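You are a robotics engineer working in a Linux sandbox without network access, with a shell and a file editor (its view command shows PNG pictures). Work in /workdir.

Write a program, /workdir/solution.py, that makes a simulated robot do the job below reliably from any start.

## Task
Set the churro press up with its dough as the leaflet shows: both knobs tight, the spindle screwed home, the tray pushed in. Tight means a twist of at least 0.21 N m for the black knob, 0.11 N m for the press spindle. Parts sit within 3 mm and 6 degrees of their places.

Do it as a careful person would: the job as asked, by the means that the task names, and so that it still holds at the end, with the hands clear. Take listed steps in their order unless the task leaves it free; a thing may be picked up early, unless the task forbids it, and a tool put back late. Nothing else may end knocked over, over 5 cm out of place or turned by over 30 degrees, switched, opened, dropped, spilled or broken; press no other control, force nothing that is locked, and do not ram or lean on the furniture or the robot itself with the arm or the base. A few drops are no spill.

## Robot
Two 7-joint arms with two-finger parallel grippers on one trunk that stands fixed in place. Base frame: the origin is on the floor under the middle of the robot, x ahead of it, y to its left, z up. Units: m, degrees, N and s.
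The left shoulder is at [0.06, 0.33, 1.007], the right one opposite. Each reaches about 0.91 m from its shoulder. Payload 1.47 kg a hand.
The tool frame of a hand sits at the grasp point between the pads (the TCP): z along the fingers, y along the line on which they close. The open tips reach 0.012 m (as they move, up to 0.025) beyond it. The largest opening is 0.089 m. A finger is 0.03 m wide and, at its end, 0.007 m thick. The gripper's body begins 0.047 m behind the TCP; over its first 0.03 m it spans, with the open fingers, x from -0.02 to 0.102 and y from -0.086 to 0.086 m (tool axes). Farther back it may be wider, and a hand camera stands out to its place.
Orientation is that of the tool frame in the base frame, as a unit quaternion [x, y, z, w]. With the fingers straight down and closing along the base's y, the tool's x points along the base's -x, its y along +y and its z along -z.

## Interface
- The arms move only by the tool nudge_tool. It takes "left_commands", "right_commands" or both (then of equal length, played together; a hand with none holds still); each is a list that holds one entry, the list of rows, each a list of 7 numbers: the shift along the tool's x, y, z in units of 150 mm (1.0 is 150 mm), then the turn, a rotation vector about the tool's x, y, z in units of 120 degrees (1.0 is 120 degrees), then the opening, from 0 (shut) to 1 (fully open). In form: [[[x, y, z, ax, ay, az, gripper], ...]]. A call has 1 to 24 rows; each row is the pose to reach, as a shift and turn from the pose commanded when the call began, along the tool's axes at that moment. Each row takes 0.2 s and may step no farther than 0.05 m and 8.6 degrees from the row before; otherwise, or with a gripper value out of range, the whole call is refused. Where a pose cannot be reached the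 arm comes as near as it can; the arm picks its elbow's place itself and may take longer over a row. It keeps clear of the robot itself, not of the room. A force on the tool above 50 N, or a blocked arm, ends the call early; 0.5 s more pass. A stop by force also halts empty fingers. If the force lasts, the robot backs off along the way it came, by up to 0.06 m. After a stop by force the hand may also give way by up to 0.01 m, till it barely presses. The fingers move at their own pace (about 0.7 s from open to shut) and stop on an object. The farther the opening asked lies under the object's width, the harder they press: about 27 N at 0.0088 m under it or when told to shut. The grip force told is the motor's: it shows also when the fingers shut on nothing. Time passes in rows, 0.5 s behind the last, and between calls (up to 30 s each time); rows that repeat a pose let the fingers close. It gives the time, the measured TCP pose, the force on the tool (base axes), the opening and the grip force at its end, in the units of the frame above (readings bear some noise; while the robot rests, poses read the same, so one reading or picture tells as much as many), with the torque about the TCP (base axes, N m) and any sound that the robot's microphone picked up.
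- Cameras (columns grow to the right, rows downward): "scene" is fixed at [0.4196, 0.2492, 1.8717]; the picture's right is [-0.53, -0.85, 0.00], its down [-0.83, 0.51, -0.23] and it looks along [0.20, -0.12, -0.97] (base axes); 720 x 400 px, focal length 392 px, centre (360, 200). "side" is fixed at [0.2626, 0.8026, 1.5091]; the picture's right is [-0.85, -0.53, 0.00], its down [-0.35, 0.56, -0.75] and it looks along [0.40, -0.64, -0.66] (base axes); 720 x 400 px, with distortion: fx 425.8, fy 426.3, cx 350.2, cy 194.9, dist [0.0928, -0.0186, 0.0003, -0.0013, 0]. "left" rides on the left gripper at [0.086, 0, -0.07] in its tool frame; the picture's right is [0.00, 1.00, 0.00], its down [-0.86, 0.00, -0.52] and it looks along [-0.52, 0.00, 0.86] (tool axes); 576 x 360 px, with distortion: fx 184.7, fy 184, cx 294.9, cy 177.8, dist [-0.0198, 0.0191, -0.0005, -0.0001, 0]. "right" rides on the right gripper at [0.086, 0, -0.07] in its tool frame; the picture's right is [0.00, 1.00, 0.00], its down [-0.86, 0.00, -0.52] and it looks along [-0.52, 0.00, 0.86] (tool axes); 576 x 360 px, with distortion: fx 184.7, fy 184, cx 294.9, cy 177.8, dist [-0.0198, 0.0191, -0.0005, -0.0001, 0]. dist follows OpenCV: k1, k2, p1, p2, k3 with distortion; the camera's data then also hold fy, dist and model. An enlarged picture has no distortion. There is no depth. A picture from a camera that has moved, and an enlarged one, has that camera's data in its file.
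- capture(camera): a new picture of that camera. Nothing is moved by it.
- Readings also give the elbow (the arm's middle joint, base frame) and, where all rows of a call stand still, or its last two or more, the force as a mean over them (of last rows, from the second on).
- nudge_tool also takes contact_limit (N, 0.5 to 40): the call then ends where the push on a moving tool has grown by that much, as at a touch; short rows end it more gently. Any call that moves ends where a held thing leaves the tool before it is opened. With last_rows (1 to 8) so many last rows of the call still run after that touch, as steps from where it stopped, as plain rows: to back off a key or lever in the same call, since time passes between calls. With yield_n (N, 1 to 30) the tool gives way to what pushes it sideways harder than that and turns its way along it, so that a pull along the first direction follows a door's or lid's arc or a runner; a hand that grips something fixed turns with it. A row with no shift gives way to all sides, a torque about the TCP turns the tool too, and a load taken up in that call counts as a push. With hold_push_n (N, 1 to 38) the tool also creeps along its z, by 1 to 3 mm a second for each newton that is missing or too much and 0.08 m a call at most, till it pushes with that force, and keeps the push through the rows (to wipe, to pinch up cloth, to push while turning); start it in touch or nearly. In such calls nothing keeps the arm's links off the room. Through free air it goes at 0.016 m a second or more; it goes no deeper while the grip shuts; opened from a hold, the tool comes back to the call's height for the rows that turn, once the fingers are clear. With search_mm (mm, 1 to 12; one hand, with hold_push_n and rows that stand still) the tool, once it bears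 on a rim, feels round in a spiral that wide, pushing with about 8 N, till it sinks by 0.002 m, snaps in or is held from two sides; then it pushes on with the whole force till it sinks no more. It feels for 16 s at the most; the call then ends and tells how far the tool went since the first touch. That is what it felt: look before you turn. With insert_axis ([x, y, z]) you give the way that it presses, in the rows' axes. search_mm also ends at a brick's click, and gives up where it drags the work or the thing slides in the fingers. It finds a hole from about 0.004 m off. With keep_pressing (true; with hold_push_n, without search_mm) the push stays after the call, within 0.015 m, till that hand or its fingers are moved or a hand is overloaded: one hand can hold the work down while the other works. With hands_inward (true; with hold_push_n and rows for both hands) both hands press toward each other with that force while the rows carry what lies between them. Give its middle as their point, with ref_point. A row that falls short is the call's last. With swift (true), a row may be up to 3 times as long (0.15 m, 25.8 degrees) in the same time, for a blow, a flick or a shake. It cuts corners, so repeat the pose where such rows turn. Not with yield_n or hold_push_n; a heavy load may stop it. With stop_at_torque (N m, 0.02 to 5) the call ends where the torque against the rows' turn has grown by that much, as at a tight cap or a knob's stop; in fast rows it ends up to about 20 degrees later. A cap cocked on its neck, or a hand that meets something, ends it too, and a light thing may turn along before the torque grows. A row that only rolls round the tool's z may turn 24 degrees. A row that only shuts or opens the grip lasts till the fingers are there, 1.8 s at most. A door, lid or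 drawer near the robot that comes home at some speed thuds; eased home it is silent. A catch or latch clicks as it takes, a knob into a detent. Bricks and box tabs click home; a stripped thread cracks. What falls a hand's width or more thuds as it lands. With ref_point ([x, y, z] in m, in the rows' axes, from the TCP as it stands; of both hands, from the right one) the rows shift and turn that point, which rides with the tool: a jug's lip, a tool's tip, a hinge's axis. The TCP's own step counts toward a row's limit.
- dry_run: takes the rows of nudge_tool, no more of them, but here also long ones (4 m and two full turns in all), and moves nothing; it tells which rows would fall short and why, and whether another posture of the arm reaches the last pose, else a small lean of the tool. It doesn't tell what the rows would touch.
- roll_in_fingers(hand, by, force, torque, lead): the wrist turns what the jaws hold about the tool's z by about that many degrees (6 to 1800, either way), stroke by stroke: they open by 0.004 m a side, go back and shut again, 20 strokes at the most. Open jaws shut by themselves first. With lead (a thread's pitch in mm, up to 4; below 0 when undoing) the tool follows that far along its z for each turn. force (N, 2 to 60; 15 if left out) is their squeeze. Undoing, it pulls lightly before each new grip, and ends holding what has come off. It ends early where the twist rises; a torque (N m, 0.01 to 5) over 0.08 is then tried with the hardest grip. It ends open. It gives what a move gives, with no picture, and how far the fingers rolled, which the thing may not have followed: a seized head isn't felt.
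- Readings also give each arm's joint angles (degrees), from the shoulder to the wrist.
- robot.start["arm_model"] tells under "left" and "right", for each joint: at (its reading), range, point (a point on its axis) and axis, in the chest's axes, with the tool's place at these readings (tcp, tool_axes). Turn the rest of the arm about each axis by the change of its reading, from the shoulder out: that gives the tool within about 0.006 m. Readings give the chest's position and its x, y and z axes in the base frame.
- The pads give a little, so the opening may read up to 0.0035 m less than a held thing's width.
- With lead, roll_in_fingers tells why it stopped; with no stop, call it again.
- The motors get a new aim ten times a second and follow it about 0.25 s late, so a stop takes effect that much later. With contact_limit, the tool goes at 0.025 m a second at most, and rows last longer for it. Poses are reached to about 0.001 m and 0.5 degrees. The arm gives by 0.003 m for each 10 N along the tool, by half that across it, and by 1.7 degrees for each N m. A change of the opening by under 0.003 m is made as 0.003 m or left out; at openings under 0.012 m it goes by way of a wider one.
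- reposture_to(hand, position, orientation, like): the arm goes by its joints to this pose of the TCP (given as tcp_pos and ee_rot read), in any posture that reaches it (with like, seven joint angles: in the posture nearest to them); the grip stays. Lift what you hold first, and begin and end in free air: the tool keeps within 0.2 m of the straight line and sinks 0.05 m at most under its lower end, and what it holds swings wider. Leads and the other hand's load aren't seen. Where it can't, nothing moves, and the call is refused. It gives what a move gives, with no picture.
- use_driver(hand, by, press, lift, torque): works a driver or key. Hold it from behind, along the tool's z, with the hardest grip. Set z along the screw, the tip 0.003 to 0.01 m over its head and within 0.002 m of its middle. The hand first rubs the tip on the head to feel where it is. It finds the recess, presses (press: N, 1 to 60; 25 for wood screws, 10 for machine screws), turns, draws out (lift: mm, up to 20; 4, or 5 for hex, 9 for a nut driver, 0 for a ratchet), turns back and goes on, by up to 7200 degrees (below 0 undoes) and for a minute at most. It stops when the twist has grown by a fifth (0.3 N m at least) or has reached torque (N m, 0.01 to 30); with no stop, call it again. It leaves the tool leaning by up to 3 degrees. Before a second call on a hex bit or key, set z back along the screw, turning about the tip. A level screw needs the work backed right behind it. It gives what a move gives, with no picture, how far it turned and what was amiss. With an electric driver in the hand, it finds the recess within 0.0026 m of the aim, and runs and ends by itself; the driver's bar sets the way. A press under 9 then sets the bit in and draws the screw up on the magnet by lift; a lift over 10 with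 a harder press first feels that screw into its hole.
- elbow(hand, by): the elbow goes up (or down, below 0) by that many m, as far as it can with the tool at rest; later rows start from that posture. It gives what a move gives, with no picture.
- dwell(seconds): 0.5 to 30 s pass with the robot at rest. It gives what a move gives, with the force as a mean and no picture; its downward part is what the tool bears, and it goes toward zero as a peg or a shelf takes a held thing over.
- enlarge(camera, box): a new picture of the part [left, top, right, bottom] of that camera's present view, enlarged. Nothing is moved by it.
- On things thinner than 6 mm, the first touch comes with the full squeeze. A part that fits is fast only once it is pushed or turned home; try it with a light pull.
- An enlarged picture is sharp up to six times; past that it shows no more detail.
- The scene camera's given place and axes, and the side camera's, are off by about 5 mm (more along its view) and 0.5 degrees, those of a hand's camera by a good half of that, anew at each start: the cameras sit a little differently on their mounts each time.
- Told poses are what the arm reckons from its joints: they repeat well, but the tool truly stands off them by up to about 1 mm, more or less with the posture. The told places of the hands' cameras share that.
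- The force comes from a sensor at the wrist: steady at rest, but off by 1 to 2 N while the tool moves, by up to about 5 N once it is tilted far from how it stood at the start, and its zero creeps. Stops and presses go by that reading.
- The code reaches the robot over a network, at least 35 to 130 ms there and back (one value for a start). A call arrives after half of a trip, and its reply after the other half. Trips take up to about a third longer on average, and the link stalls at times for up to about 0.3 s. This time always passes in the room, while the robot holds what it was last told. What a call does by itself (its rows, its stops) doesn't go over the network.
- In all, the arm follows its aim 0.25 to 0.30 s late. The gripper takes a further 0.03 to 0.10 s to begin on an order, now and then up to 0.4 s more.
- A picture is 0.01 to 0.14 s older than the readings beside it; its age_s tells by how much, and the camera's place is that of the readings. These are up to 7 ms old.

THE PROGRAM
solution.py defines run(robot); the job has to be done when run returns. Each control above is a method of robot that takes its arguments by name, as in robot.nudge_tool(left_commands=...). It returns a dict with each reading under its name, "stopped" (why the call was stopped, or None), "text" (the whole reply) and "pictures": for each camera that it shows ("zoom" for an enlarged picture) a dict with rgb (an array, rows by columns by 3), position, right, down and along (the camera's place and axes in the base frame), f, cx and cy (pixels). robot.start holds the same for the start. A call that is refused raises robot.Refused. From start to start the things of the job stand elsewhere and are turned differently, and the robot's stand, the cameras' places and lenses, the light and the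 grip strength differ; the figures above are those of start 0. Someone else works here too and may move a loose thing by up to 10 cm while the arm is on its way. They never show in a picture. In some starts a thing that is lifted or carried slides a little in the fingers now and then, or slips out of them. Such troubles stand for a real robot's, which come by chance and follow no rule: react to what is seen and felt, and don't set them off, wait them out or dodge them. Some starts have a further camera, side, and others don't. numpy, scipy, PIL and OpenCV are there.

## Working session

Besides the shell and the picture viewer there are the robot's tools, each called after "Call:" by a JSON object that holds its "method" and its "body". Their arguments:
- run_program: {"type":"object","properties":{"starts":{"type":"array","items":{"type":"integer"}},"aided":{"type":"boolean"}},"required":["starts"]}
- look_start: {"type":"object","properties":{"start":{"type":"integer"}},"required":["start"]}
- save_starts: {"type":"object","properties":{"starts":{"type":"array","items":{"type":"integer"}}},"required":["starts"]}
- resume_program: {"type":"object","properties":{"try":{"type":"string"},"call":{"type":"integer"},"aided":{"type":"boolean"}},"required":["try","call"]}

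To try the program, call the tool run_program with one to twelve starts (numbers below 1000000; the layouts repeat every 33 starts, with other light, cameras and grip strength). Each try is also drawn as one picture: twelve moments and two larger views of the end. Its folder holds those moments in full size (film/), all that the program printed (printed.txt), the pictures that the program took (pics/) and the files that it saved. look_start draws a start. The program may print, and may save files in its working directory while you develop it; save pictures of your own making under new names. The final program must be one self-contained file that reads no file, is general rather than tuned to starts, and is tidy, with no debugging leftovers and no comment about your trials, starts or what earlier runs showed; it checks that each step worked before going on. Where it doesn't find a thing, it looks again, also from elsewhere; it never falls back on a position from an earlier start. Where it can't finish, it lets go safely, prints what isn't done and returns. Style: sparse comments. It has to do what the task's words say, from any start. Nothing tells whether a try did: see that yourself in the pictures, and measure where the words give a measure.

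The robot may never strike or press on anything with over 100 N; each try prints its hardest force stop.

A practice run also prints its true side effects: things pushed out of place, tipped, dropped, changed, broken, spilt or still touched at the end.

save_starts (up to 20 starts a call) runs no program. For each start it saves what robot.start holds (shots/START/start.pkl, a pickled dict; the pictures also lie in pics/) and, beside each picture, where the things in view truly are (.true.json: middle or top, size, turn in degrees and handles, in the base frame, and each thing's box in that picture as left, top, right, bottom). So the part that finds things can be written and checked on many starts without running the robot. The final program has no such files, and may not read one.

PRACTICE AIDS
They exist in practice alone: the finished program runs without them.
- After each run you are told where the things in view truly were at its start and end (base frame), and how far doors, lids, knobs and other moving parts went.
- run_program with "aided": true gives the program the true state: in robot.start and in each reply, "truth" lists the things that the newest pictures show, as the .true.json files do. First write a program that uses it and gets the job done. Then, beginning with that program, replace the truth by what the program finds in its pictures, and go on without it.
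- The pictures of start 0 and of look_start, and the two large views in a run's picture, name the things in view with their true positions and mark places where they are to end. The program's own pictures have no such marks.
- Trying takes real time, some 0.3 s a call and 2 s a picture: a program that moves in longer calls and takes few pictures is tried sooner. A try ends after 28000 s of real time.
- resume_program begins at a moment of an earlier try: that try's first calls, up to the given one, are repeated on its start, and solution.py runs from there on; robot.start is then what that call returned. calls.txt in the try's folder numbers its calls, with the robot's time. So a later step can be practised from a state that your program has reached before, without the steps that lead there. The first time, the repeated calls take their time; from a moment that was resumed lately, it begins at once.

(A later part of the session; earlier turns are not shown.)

Call:
{"method": "run_program", "body": {"starts": [23,24,25,26,27,28,29,30,31,32,100,101], "aided": false}}

```text
start 23: the program ran to its end; ended at 1135 s after 707 calls; force stops 0; side effects: none; picture: runs/042_start23/film.png
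truly, at the start (base frame, m): press stand middle [0.698, 0.131, 0.84], turned -103.0 degrees; star die middle [0.696, 0.444, 0.771], turned -102.0 degrees; barrel seal middle [0.627, 0.548, 0.742], turned -112.0 degrees; press barrel middle [0.581, 0.303, 0.79], turned -93.0 degrees; chilled dough middle [0.588, -0.304, 0.773], turned -90.0 degrees; press piston middle [0.58, 0.395, 0.755], turned -80.0 degrees; press yoke middle [0.699, -0.304, 0.753], turned -112.0 degrees; catch tray middle [0.748, -0.063, 0.75], turned -83.0 degrees; black knob middle [0.607, -0.122, 0.751], turned -90.0 degrees; black knob middle [0.557, -0.172, 0.751], turned -70.0 degrees; press spindle middle [0.674, 0.346, 0.796], turned -102.0 degrees; parts block middle [0.685, 0.395, 0.755], turned -102.0 degrees
truly, at the end (base frame, m): press stand middle [0.698, 0.131, 0.84], turned -103.0 degrees; star die middle [0.723, 0.125, 0.811], turned -105.0 degrees; barrel seal middle [0.723, 0.125, 0.817], turned -150.0 degrees; press barrel middle [0.723, 0.125, 0.87], turned -101.0 degrees; chilled dough middle [0.724, 0.125, 0.857], turned -63.0 degrees; press piston middle [0.723, 0.124, 0.901], turned -101.0 degrees; press yoke middle [0.723, 0.126, 0.933], turned -103.0 degrees; catch tray middle [0.694, 0.133, 0.764], turned -104.0 degrees; black knob middle [0.737, 0.186, 0.942], turned -120.0 degrees; black knob middle [0.708, 0.065, 0.942], turned -63.0 degrees; press spindle middle [0.723, 0.125, 0.97], turned -111.0 degrees; dough dish middle [0.588, -0.304, 0.743], turned -90.0 degrees; parts block middle [0.685, 0.395, 0.755], turned -102.0 degrees
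The churro press is set up.

start 24: the program ran to its end; ended at 1178 s after 746 calls; force stops 0; side effects: none; picture: runs/042_start24/film.png
truly, at the start (base frame, m): press stand middle [0.695, 0.145, 0.84], turned -94.0 degrees; star die middle [0.763, 0.437, 0.771], turned -105.0 degrees; barrel seal middle [0.568, 0.546, 0.742], turned -99.0 degrees; press barrel middle [0.576, 0.288, 0.79], turned -92.0 degrees; chilled dough middle [0.642, -0.289, 0.773], turned -91.0 degrees; press piston middle [0.587, 0.435, 0.755], turned -77.0 degrees; press yoke middle [0.752, -0.263, 0.753], turned -99.0 degrees; catch tray middle [0.697, -0.068, 0.75], turned -124.0 degrees; black knob middle [0.552, -0.124, 0.751], turned -106.0 degrees; black knob middle [0.604, -0.184, 0.751], turned -118.0 degrees; press spindle middle [0.737, 0.341, 0.796], turned -105.0 degrees; dough dish middle [0.642, -0.289, 0.743], turned -91.0 degrees
truly, at the end (base frame, m): press stand middle [0.694, 0.146, 0.84], turned -94.0 degrees; star die middle [0.72, 0.143, 0.811], turned -94.0 degrees; barrel seal middle [0.72, 0.143, 0.817], turned -136.0 degrees; press barrel middle [0.72, 0.143, 0.87], turned -90.0 degrees; chilled dough middle [0.719, 0.144, 0.857], turned -68.0 degrees; press piston middle [0.72, 0.144, 0.901], turned -93.0 degrees; press yoke middle [0.72, 0.143, 0.933], turned -94.0 degrees; catch tray middle [0.69, 0.146, 0.764], turned -94.0 degrees; black knob middle [0.715, 0.082, 0.942], turned -127.0 degrees; black knob middle [0.724, 0.206, 0.942], turned -114.0 degrees; press spindle middle [0.72, 0.143, 0.97], turned -112.0 degrees; dough dish middle [0.642, -0.289, 0.743], turned -91.0 degrees; parts block middle [0.75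, 0.389, 0.755], turned -105.0 degrees
Starting this step over: the piston is not where it was.
The churro press is set up.

start 25: the program ran to its end; ended at 1199 s after 727 calls; force stops 0; side effects: none; picture: runs/042_start25/film.png
truly, at the start (base frame, m): press stand middle [0.638, 0.135, 0.84], turned -96.0 degrees; star die middle [0.733, 0.398, 0.771], turned -84.0 degrees; barrel seal middle [0.589, 0.529, 0.742], turned -74.0 degrees; press barrel middle [0.601, 0.328, 0.79], turned -89.0 degrees; chilled dough middle [0.624, -0.278, 0.773], turned -106.0 degrees; press piston middle [0.609, 0.419, 0.755], turned -94.0 degrees; press yoke middle [0.794, -0.281, 0.753], turned -65.0 degrees; catch tray middle [0.631, -0.071, 0.75], turned -86.0 degrees; black knob middle [0.693, -0.17, 0.751], turned -58.0 degrees; black knob middle [0.754, -0.132, 0.751], turned -124.0 degrees; press spindle middle [0.744, 0.299, 0.796], turned -84.0 degrees; dough dish middle [0.624, -0.278, 0.743], turned -106.0 degrees
truly, at the end (base frame, m): press stand middle [0.638, 0.135, 0.84], turned -96.0 degrees; star die middle [0.663, 0.133, 0.811], turned -94.0 degrees; barrel seal middle [0.663, 0.133, 0.817], turned -111.0 degrees; press barrel middle [0.663, 0.133, 0.87], turned -94.0 degrees; chilled dough middle [0.664, 0.133, 0.857], turned -70.0 degrees; press piston middle [0.663, 0.132, 0.901], turned -116.0 degrees; press yoke middle [0.663, 0.133, 0.933], turned -96.0 degrees; catch tray middle [0.634, 0.135, 0.764], turned -96.0 degrees; black knob middle [0.669, 0.194, 0.942], turned -58.0 degrees; black knob middle [0.657, 0.071, 0.942], turned -61.0 degrees; press spindle middle [0.663, 0.133, 0.97], turned -68.0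 degrees; dough dish middle [0.624, -0.278, 0.743], turned -106.0 degrees; parts block middle [0.738, 0.348, 0.755], turned -83.0 degrees
The churro press is set up.

start 26: the program ran to its end; ended at 1139 s after 716 calls; force stops 0; side effects: none; picture: runs/042_start26/film.png
truly, at the start (base frame, m): press stand middle [0.647, 0.088, 0.84], turned -105.0 degrees; star die middle [0.726, 0.369, 0.771], turned -66.0 degrees; barrel seal middle [0.703, 0.471, 0.742], turned -91.0 degrees; press barrel middle [0.57, 0.281, 0.79], turned -112.0 degrees; chilled dough middle [0.592, -0.301, 0.773], turned -86.0 degrees; press piston middle [0.581, 0.363, 0.755], turned -116.0 degrees; press yoke middle [0.748, -0.287, 0.753], turned -74.0 degrees; catch tray middle [0.616, -0.095, 0.75], turned -97.0 degrees; black knob middle [0.537, -0.185, 0.751], turned -102.0 degrees; black knob middle [0.744, -0.085, 0.751], turned -79.0 degrees; press spindle middle [0.767, 0.278, 0.796], turned -66.0 degrees
truly, at the end (base frame, m): press stand middle [0.647, 0.088, 0.84], turned -105.0 degrees; star die middle [0.671, 0.082, 0.811], turned -86.0 degrees; barrel seal middle [0.671, 0.082, 0.817], turned -82.0 degrees; press barrel middle [0.671, 0.082, 0.87], turned -122.0 degrees; chilled dough middle [0.671, 0.084, 0.857], turned -57.0 degrees; press piston middle [0.671, 0.083, 0.901], turned -143.0 degrees; press yoke middle [0.671, 0.083, 0.933], turned -104.0 degrees; catch tray middle [0.643, 0.089, 0.764], turned -105.0 degrees; black knob middle [0.655, 0.022, 0.942], turned -65.0 degrees; black knob middle [0.687, 0.142, 0.942], turned -52.0 degrees; press spindle middle [0.671, 0.083, 0.97], turned -68.0 degrees; dough dish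 middle [0.592, -0.301, 0.743], turned -86.0 degrees; parts block middle [0.746, 0.323, 0.755], turned -66.0 degrees
The churro press is set up.

start 27: the program ran to its end; ended at 1144 s after 721 calls; force stops 0; side effects: none; picture: runs/042_start27/film.png
truly, at the start (base frame, m): press stand middle [0.657, 0.119, 0.84], turned -127.0 degrees; star die middle [0.697, 0.411, 0.771], turned -62.0 degrees; barrel seal middle [0.576, 0.472, 0.742], turned -51.0 degrees; press barrel middle [0.572, 0.323, 0.79], turned -84.0 degrees; chilled dough middle [0.616, -0.346, 0.773], turned -62.0 degrees; press piston middle [0.551, 0.394, 0.755], turned -94.0 degrees; press yoke middle [0.742, -0.256, 0.753], turned -103.0 degrees; catch tray middle [0.725, -0.092, 0.75], turned -77.0 degrees; black knob middle [0.566, -0.115, 0.751], turned -63.0 degrees; black knob middle [0.628, -0.211, 0.751], turned -92.0 degrees; press spindle middle [0.744, 0.322, 0.796], turned -62.0 degrees
truly, at the end (base frame, m): press stand middle [0.657, 0.119, 0.84], turned -127.0 degrees; star die middle [0.677, 0.104, 0.811], turned -104.0 degrees; barrel seal middle [0.677, 0.105, 0.817], turned -92.0 degrees; press barrel middle [0.677, 0.104, 0.87], turned -120.0 degrees; chilled dough middle [0.676, 0.106, 0.857], turned -32.0 degrees; press piston middle [0.678, 0.104, 0.901], turned -123.0 degrees; press yoke middle [0.677, 0.104, 0.933], turned -127.0 degrees; catch tray middle [0.656, 0.123, 0.764], turned -127.0 degrees; black knob middle [0.715, 0.153, 0.942], turned -59.0 degrees; black knob middle [0.64, 0.054, 0.942], turned -61.0 degrees; press spindle middle [0.678, 0.104, 0.97], turned -71.0 degrees; dough dish middle [0.616, -0.346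, 0.743], turned -62.0 degrees; parts block middle [0.72, 0.367, 0.755], turned -62.0 degrees
The churro press is set up.

start 28: the program ran to its end; ended at 1155 s after 726 calls; force stops 0; side effects: none; picture: runs/042_start28/film.png
truly, at the start (base frame, m): press stand middle [0.687, 0.144, 0.84], turned -99.0 degrees; star die middle [0.775, 0.421, 0.771], turned -124.0 degrees; barrel seal middle [0.574, 0.552, 0.742], turned -105.0 degrees; press barrel middle [0.576, 0.302, 0.79], turned -68.0 degrees; chilled dough middle [0.587, -0.291, 0.773], turned -121.0 degrees; press piston middle [0.56, 0.404, 0.755], turned -101.0 degrees; press yoke middle [0.773, -0.216, 0.753], turned -119.0 degrees; catch tray middle [0.701, -0.035, 0.75], turned -107.0 degrees; black knob middle [0.553, -0.12, 0.751], turned -73.0 degrees; black knob middle [0.627, -0.147, 0.751], turned -122.0 degrees; press spindle middle [0.719, 0.339, 0.796], turned -124.0 degrees; parts block middle [0.747, 0.38, 0.755], turned -124.0 degrees; dough dish middle [0.587, -0.291, 0.743], turned -121.0 degrees
truly, at the end (base frame, m): press stand middle [0.687, 0.144, 0.84], turned -99.0 degrees; star die middle [0.712, 0.141, 0.811], turned -97.0 degrees; barrel seal middle [0.712, 0.141, 0.817], turned -142.0 degrees; press barrel middle [0.713, 0.141, 0.87], turned -72.0 degrees; chilled dough middle [0.713, 0.141, 0.857], turned -86.0 degrees; press piston middle [0.713, 0.141, 0.901], turned -124.0 degrees; press yoke middle [0.712, 0.141, 0.933], turned -99.0 degrees; catch tray middle [0.683, 0.145, 0.764], turned -99.0 degrees; black knob middle [0.702, 0.079, 0.942], turned -66.0 degrees; black knob middle [0.721, 0.202, 0.942], turned -52.0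 degrees; press spindle middle [0.712, 0.141, 0.97], turned -112.0 degrees; dough dish middle [0.587, -0.291, 0.743], turned -121.0 degrees; parts block middle [0.747, 0.38, 0.755], turned -124.0 degrees
The churro press is set up.

start 29: the program ran to its end; ended at 1187 s after 743 calls; force stops 0; side effects: none; picture: runs/042_start29/film.png
truly, at the start (base frame, m): press stand middle [0.708, 0.096, 0.84], turned -94.0 degrees; star die middle [0.699, 0.373, 0.771], turned -94.0 degrees; barrel seal middle [0.676, 0.533, 0.742], turned -68.0 degrees; press barrel middle [0.568, 0.174, 0.79], turned -84.0 degrees; chilled dough middle [0.624, -0.331, 0.773], turned -77.0 degrees; press piston middle [0.61, 0.43, 0.755], turned -119.0 degrees; press yoke middle [0.763, -0.222, 0.753], turned -66.0 degrees; catch tray middle [0.613, -0.061, 0.75], turned -92.0 degrees; black knob middle [0.575, -0.151, 0.751], turned -103.0 degrees; black knob middle [0.539, -0.207, 0.751], turned -89.0 degrees; press spindle middle [0.692, 0.273, 0.796], turned -94.0 degrees; dough dish middle [0.624, -0.331, 0.743], turned -77.0 degrees; parts block middle [0.695, 0.323, 0.755], turned -94.0 degrees
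truly, at the end (base frame, m): press stand middle [0.708, 0.095, 0.84], turned -94.0 degrees; star die middle [0.733, 0.093, 0.811], turned -98.0 degrees; barrel seal middle [0.733, 0.094, 0.817], turned -92.0 degrees; press barrel middle [0.733, 0.094, 0.87], turned -74.0 degrees; chilled dough middle [0.733, 0.095, 0.857], turned -51.0 degrees; press piston middle [0.733, 0.093, 0.901], turned -142.0 degrees; press yoke middle [0.733, 0.094, 0.933], turned -94.0 degrees; catch tray middle [0.704, 0.097, 0.764], turned -95.0 degrees; black knob middle [0.728, 0.032, 0.942], turned -124.0 degrees; black knob middle [0.737, 0.155, 0.942], turned -59.0 degrees; press spindle middle [0.733, 0.094, 0.97], turned -71.0 degrees; dough dish middle [0.624, -0.331, 0.743], turned -77.0 degrees; parts block middle [0.695, 0.323, 0.755], turned -94.0 degrees
The churro press is set up.

start 30: the program ran to its end; ended at 1299 s after 776 calls; force stops 0; side effects: none; picture: runs/042_start30/film.png
truly, at the start (base frame, m): press stand middle [0.699, 0.099, 0.84], turned -98.0 degrees; star die middle [0.782, 0.45, 0.771], turned -130.0 degrees; barrel seal middle [0.574, 0.504, 0.742], turned -69.0 degrees; press barrel middle [0.696, 0.253, 0.79], turned -125.0 degrees; chilled dough middle [0.621, -0.283, 0.773], turned -123.0 degrees; press piston middle [0.545, 0.421, 0.755], turned -89.0 degrees; press yoke middle [0.766, -0.22, 0.753], turned -109.0 degrees; catch tray middle [0.603, -0.094, 0.75], turned -76.0 degrees; black knob middle [0.545, -0.186, 0.751], turned -85.0 degrees; black knob middle [0.748, -0.071, 0.751], turned -62.0 degrees; press spindle middle [0.718, 0.373, 0.796], turned -130.0 degrees; dough dish middle [0.621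, -0.283, 0.743], turned -123.0 degrees
truly, at the end (base frame, m): press stand middle [0.698, 0.099, 0.84], turned -98.0 degrees; star die middle [0.723, 0.096, 0.811], turned -98.0 degrees; barrel seal middle [0.722, 0.096, 0.817], turned -98.0 degrees; press barrel middle [0.723, 0.096, 0.87], turned -129.0 degrees; chilled dough middle [0.724, 0.096, 0.857], turned -89.0 degrees; press piston middle [0.723, 0.096, 0.901], turned -119.0 degrees; press yoke middle [0.723, 0.096, 0.933], turned -98.0 degrees; catch tray middle [0.694, 0.1, 0.764], turned -99.0 degrees; black knob middle [0.714, 0.034, 0.942], turned -122.0 degrees; black knob middle [0.732, 0.157, 0.942], turned -60.0 degrees; press spindle middle [0.723, 0.095, 0.97], turned -117.0 degrees; dough dish middle [0.621, -0.283, 0.743], turned -123.0 degrees; parts block middle [0.75, 0.412, 0.755], turned -130.0 degrees
Starting this step over: the views of the stand disagree.
Starting this step over: the views of the stand disagree.
Starting this step over: the views of the stand disagree.
Starting this step over: the views of the stand disagree.
Starting this step over: the views of the stand disagree.
The churro press is set up.

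start 31: the program ran to its end; ended at 1246 s after 801 calls; force stops 0; side effects: none; picture: runs/042_start31/film.png
truly, at the start (base frame, m): press stand middle [0.654, 0.127, 0.84], turned -95.0 degrees; star die middle [0.761, 0.416, 0.771], turned -99.0 degrees; barrel seal middle [0.568, 0.547, 0.742], turned -60.0 degrees; press barrel middle [0.608, 0.315, 0.79], turned -71.0 degrees; chilled dough middle [0.594, -0.291, 0.773], turned -96.0 degrees; press piston middle [0.595, 0.425, 0.755], turned -57.0 degrees; press yoke middle [0.787, -0.254, 0.753], turned -113.0 degrees; catch tray middle [0.648, -0.069, 0.75], turned -127.0 degrees; black knob middle [0.534, -0.205, 0.751], turned -84.0 degrees; black knob middle [0.667, -0.184, 0.751], turned -101.0 degrees; press spindle middle [0.746, 0.317, 0.796], turned -99.0 degrees; dough dish middle [0.594, -0.291, 0.743], turned -96.0 degrees
truly, at the end (base frame, m): press stand middle [0.654, 0.126, 0.84], turned -95.0 degrees; star die middle [0.679, 0.124, 0.811], turned -100.0 degrees; barrel seal middle [0.679, 0.123, 0.817], turned -95.0 degrees; press barrel middle [0.68, 0.125, 0.87], turned -76.0 degrees; chilled dough middle [0.678, 0.126, 0.857], turned -66.0 degrees; press piston middle [0.679, 0.124, 0.901], turned -87.0 degrees; press yoke middle [0.679, 0.124, 0.933], turned -95.0 degrees; catch tray middle [0.65, 0.126, 0.764], turned -96.0 degrees; black knob middle [0.673, 0.062, 0.942], turned -58.0 degrees; black knob middle [0.685, 0.186, 0.942], turned -123.0 degrees; press spindle middle [0.679, 0.124, 0.97], turned -118.0 degrees; dough dish middle [0.594, -0.291, 0.743], turned -96.0 degrees; parts block middle [0.753, 0.366, 0.755], turned -98.0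 degrees
Starting this step over: the yoke is not where it was.
The churro press is set up.

start 32: the program ran to its end; ended at 1128 s after 713 calls; force stops 0; side effects: none; picture: runs/042_start32/film.png
truly, at the start (base frame, m): press stand middle [0.672, 0.106, 0.84], turned -98.0 degrees; star die middle [0.693, 0.498, 0.771], turned -83.0 degrees; barrel seal middle [0.597, 0.521, 0.742], turned -114.0 degrees; press barrel middle [0.664, 0.285, 0.79], turned -67.0 degrees; chilled dough middle [0.649, -0.325, 0.773], turned -92.0 degrees; press piston middle [0.57, 0.427, 0.755], turned -95.0 degrees; press yoke middle [0.771, -0.229, 0.753], turned -117.0 degrees; catch tray middle [0.699, -0.065, 0.75], turned -94.0 degrees; black knob middle [0.568, -0.151, 0.751], turned -71.0 degrees; black knob middle [0.643, -0.208, 0.751], turned -71.0 degrees; press spindle middle [0.706, 0.399, 0.796], turned -83.0 degrees
truly, at the end (base frame, m): press stand middle [0.672, 0.106, 0.84], turned -98.0 degrees; star die middle [0.696, 0.102, 0.811], turned -101.0 degrees; barrel seal middle [0.696, 0.101, 0.817], turned -143.0 degrees; press barrel middle [0.697, 0.102, 0.87], turned -71.0 degrees; chilled dough middle [0.696, 0.104, 0.857], turned -62.0 degrees; press piston middle [0.697, 0.101, 0.901], turned -119.0 degrees; press yoke middle [0.697, 0.102, 0.933], turned -98.0 degrees; catch tray middle [0.668, 0.108, 0.764], turned -98.0 degrees; black knob middle [0.705, 0.164, 0.942], turned -56.0 degrees; black knob middle [0.688, 0.041, 0.942], turned -63.0 degrees; press spindle middle [0.697, 0.102, 0.97], turned -70.0 degrees; dough dish middle [0.649, -0.325, 0.743], turned -92.0 degrees; parts block middle [0.699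, 0.448, 0.755], turned -83.0 degrees
The churro press is set up.

start 100: the program ran to its end; ended at 1220 s after 749 calls; force stops 0; side effects: none; picture: runs/042_start100/film.png
truly, at the start (base frame, m): press stand middle [0.655, 0.078, 0.84], turned -89.0 degrees; star die middle [0.74, 0.473, 0.771], turned -82.0 degrees; barrel seal middle [0.591, 0.555, 0.742], turned -57.0 degrees; press barrel middle [0.71, 0.227, 0.79], turned -110.0 degrees; chilled dough middle [0.643, -0.316, 0.773], turned -123.0 degrees; press piston middle [0.57, 0.423, 0.755], turned -67.0 degrees; press yoke middle [0.792, -0.14, 0.753], turned -86.0 degrees; catch tray middle [0.64, -0.09, 0.75], turned -86.0 degrees; black knob middle [0.689, -0.215, 0.751], turned -117.0 degrees; black knob middle [0.538, -0.2, 0.751], turned -85.0 degrees; press spindle middle [0.754, 0.374, 0.796], turned -82.0 degrees; dough dish middle [0.643, -0.316, 0.743], turned -123.0 degrees
truly, at the end (base frame, m): press stand middle [0.655, 0.079, 0.84], turned -89.0 degrees; star die middle [0.68, 0.079, 0.811], turned -91.0 degrees; barrel seal middle [0.68, 0.078, 0.817], turned -91.0 degrees; press barrel middle [0.68, 0.078, 0.87], turned -94.0 degrees; chilled dough middle [0.68, 0.079, 0.857], turned -93.0 degrees; press piston middle [0.68, 0.078, 0.901], turned -106.0 degrees; press yoke middle [0.68, 0.079, 0.933], turned -89.0 degrees; catch tray middle [0.651, 0.078, 0.764], turned -89.0 degrees; black knob middle [0.679, 0.141, 0.942], turned -128.0 degrees; black knob middle [0.681, 0.017, 0.942], turned -68.0 degrees; press spindle middle [0.68, 0.079, 0.97], turned -76.0 degrees; dough dish middle [0.643, -0.316, 0.743], turned -123.0 degrees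; parts block middle [0.746, 0.423, 0.755], turned -82.0 degrees
Starting this step over: the left hand did not get there (stopped in row 5 (left hand): the held thing left the tool; the commanded pose is now the measured one).
The churro press is set up.

start 101: the program ran to its end; ended at 1243 s after 777 calls; force stops 0; side effects: none; picture: runs/042_start101/film.png
truly, at the start (base frame, m): press stand middle [0.656, 0.078, 0.84], turned -84.0 degrees; star die middle [0.834, 0.429, 0.771], turned -104.0 degrees; barrel seal middle [0.689, 0.536, 0.742], turned -58.0 degrees; press barrel middle [0.62, 0.275, 0.79], turned -69.0 degrees; chilled dough middle [0.607, -0.294, 0.773], turned -99.0 degrees; press piston middle [0.7, 0.412, 0.755], turned -92.0 degrees; press yoke middle [0.74, -0.238, 0.753], turned -81.0 degrees; catch tray middle [0.619, -0.089, 0.75], turned -93.0 degrees; black knob middle [0.576, -0.195, 0.751], turned -62.0 degrees; black knob middle [0.659, -0.176, 0.751], turned -98.0 degrees; press spindle middle [0.809, 0.332, 0.796], turned -104.0 degrees
truly, at the end (base frame, m): press stand middle [0.656, 0.078, 0.84], turned -84.0 degrees; star die middle [0.68, 0.081, 0.811], turned -83.0 degrees; barrel seal middle [0.68, 0.08, 0.817], turned -149.0 degrees; press barrel middle [0.681, 0.081, 0.87], turned -60.0 degrees; chilled dough middle [0.681, 0.08, 0.857], turned -61.0 degrees; press piston middle [0.681, 0.08, 0.901], turned -124.0 degrees; press yoke middle [0.68, 0.081, 0.933], turned -84.0 degrees; catch tray middle [0.651, 0.078, 0.764], turned -84.0 degrees; black knob middle [0.687, 0.019, 0.942], turned -69.0 degrees; black knob middle [0.674, 0.142, 0.942], turned -112.0 degrees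; press spindle middle [0.68, 0.081, 0.97], turned -122.0 degrees; dough dish middle [0.608, -0.294, 0.743], turned -99.0 degrees
Starting this step over: the left hand did not get there (stopped in row 4 (left hand): the held thing left the tool; the commanded pose is now the measured one).
Starting this step over: the yoke is not in the fingers as it was.
The churro press is set up.
```

```bash
cd /workdir && cmp solution.py sol_042.py && ls runs/042_start30 runs/042_start30/pics | head -80 && cat runs/042_start30/printed.txt | head -40 && grep -n "def calibrate" -A75 src/d_job.py
```

```text
runs/042_start30:
calls.txt
film
film.png
pics
printed.txt
solution.py

runs/042_start30/pics:
000_left.json
000_left.png
000_right.json
000_right.png
000_scene.json
000_scene.png
000_side.json
000_side.png
004_zoom.json
004_zoom.png
006_zoom.json
006_zoom.png
009_zoom.json
009_zoom.png
011_zoom.json
011_zoom.png
014_zoom.json
014_zoom.png
016_zoom.json
016_zoom.png
019_zoom.json
019_zoom.png
023_zoom.json
023_zoom.png
025_zoom.json
025_zoom.png
028_zoom.json
028_zoom.png
030_zoom.json
030_zoom.png
033_zoom.json
033_zoom.png
037_zoom.json
037_zoom.png
039_zoom.json
039_zoom.png
042_zoom.json
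042_zoom.png
044_zoom.json
044_zoom.png
047_zoom.json
047_zoom.png
051_zoom.json
051_zoom.png
053_zoom.json
053_zoom.png
056_zoom.json
056_zoom.png
058_zoom.json
058_zoom.png
061_zoom.json
061_zoom.png
065_zoom.json
065_zoom.png
067_zoom.json
067_zoom.png
070_zoom.json
070_zoom.png
072_zoom.json
072_zoom.png
075_zoom.json
075_zoom.png
079_zoom.json
079_zoom.png
081_zoom.json
081_zoom.png
084_zoom.json
084_zoom.png
086_zoom.json
086_zoom.png
089_zoom.json
Starting this step over: the views of the stand disagree.
Starting this step over: the views of the stand disagree.
Starting this step over: the views of the stand disagree.
Starting this step over: the views of the stand disagree.
Starting this step over: the views of the stand disagree.
The churro press is set up.
228:    def calibrate(self, hand):
229-        """Finds how the hand's camera is mounted, from several views of the stand."""
230-        hand.mount = ORIGIN
231-        if not self.find(hand, self.stand):
232-            raise Retry("the stand is not to be seen")
233-        stand, views = self.stand.pose, []
234-        hole = stand.at(z=SHELF * MM).p
235-        for swing, least in ((0, 31), (-40, 25), (0, 52), (40, 40)):
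236-            for lean in range(least, 60, 3):
237-                eye = Pose(hole, leaning(hand.facing(hole) + swing, lean) @ LENS.R).at(z=-0.03 - self.headroom)
238-                goal = eye @ LENS.inverse()
239-                if hand.chain.slack(goal) > 0.03:
240-                    break
241-            hand.go(goal)
242-            views.append(hand.look(hole, 0.22))
243-        fits = [view.fit(STAND, stand, 0.018, 3, 0.009, FREE, self.fitted(stand)) for view in views]
244-        for _ in range(2):
245-            mount, stand, _ = solve_mount(views, fits)
246-            for i, view in enumerate(views):
247-                true = View(view.picture, mount, view.tool, view.gap)
248-                fit = true.fit(STAND, stand, 0.004, doubt=FREE, others=self.fitted(stand))
249-                fits[i] = Fit(view.eye @ true.eye.inverse() @ fit.pose, fit.match)
250-        mount, stand, error = solve_mount(views, fits)
251-        if error > 0.8 or np.median([fit.match for fit in fits]) < 0.55:
252-            raise Retry("the views of the stand disagree")
253-        hand.mount, hand.stand = mount, stand
254-
255-    def sight_stand(self, hand, others=()):
256-        """Measures the stand afresh, if enough of it shows from where the hand is."""
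257-        view = hand.look(hand.stand.at(-0.01, 0, SHELF * MM).p, 0.21)
258-        others = self.fitted(hand.stand) + list(others)
259-        if len(view.outline(STAND, hand.stand, others)[0]) >= 80:
260-            fit = view.refine(STAND, hand.stand, others=others)
261-            if fit.match < 0.6:
262-                fit = best(fit, view.fit(STAND, hand.stand, 0.008, 1.5, others=others))
263-            if fit.match < 0.35:
264-                hand.stand = None
265-                raise Retry("the stand is not where it was")
266-            if fit.match > 0.6:
267-                self.stand.pose = hand.stand = upright([*fit.pose.p[:2], hand.stand.p[2]], fit.pose.heading)
268-        return hand.stand
269-
270-    # ------------------------------------------------------------ setting a fallen part upright
271-
272-    def recover(self, hand, thing):
273-        """Finds a part however it lies and turns it, grip by grip, until it stands."""
274-        for _ in range(6):
275-            pose = self.search(hand, thing)
276-            level = pose.p[2] - thing.shape.depth(pose.R)
277-            thing.pose = upright([*pose.world(thing.shape.waist)[:2], level], wrapped(pose.heading, 180))
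278-            if pose.tilt < 9 or len(thing.shape.rests) == 1:
279-                floor = min(TABLE, thing.first_floor, key=lambda floor: abs(floor - level))
280-                thing.floor = floor if abs(floor - level) < 0.003 else level
281-                thing.pose = thing.pose.raised(thing.floor - level)
282-                return
283-            self.turn_over(hand, thing, pose)
284-        raise Failed(f"the {thing.shape.name} does not stay upright")
285-
286-    def spots(self, hand, thing):
287-        """The places with most bare table round them, to set a part down."""
288-        middle = np.array([0.6, hand.chain.shoulder[1] * 0.9, TABLE])
289-        self.look_over(hand, middle)
290-        view, around = hand.look(middle, 0.42), self.scenery(but=[thing])
291-        grid = middle + np.mgrid[-3:7, -14:15, 0:1].reshape(3, -1).T * 0.02
292-        return sorted(grid, key=lambda spot: 0.1 * apart(spot, middle) - min(room_for(spot[None], 0, around), 0.08)
293-                      - 0.1 * view.painted("table", spot, 0.06))[:12]
294-
295-    def plan_turn(self, hand, thing, pose):
296-        """The tool's poses to take a fallen part and to set it down as near to upright as can be; its thickness."""
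297-        spots, turns = self.spots(hand, thing), []
298-        shape, around = thing.shape, self.scenery(but=[thing])
299-
300-        def room_at(tool, thick):
301-            return min(clearance(tool, thick + 0.011, around), hand.chain.slack(tool.raised(0.08)) - 0.01)
302-
303-        for turn in turning_grips(shape, pose):
```

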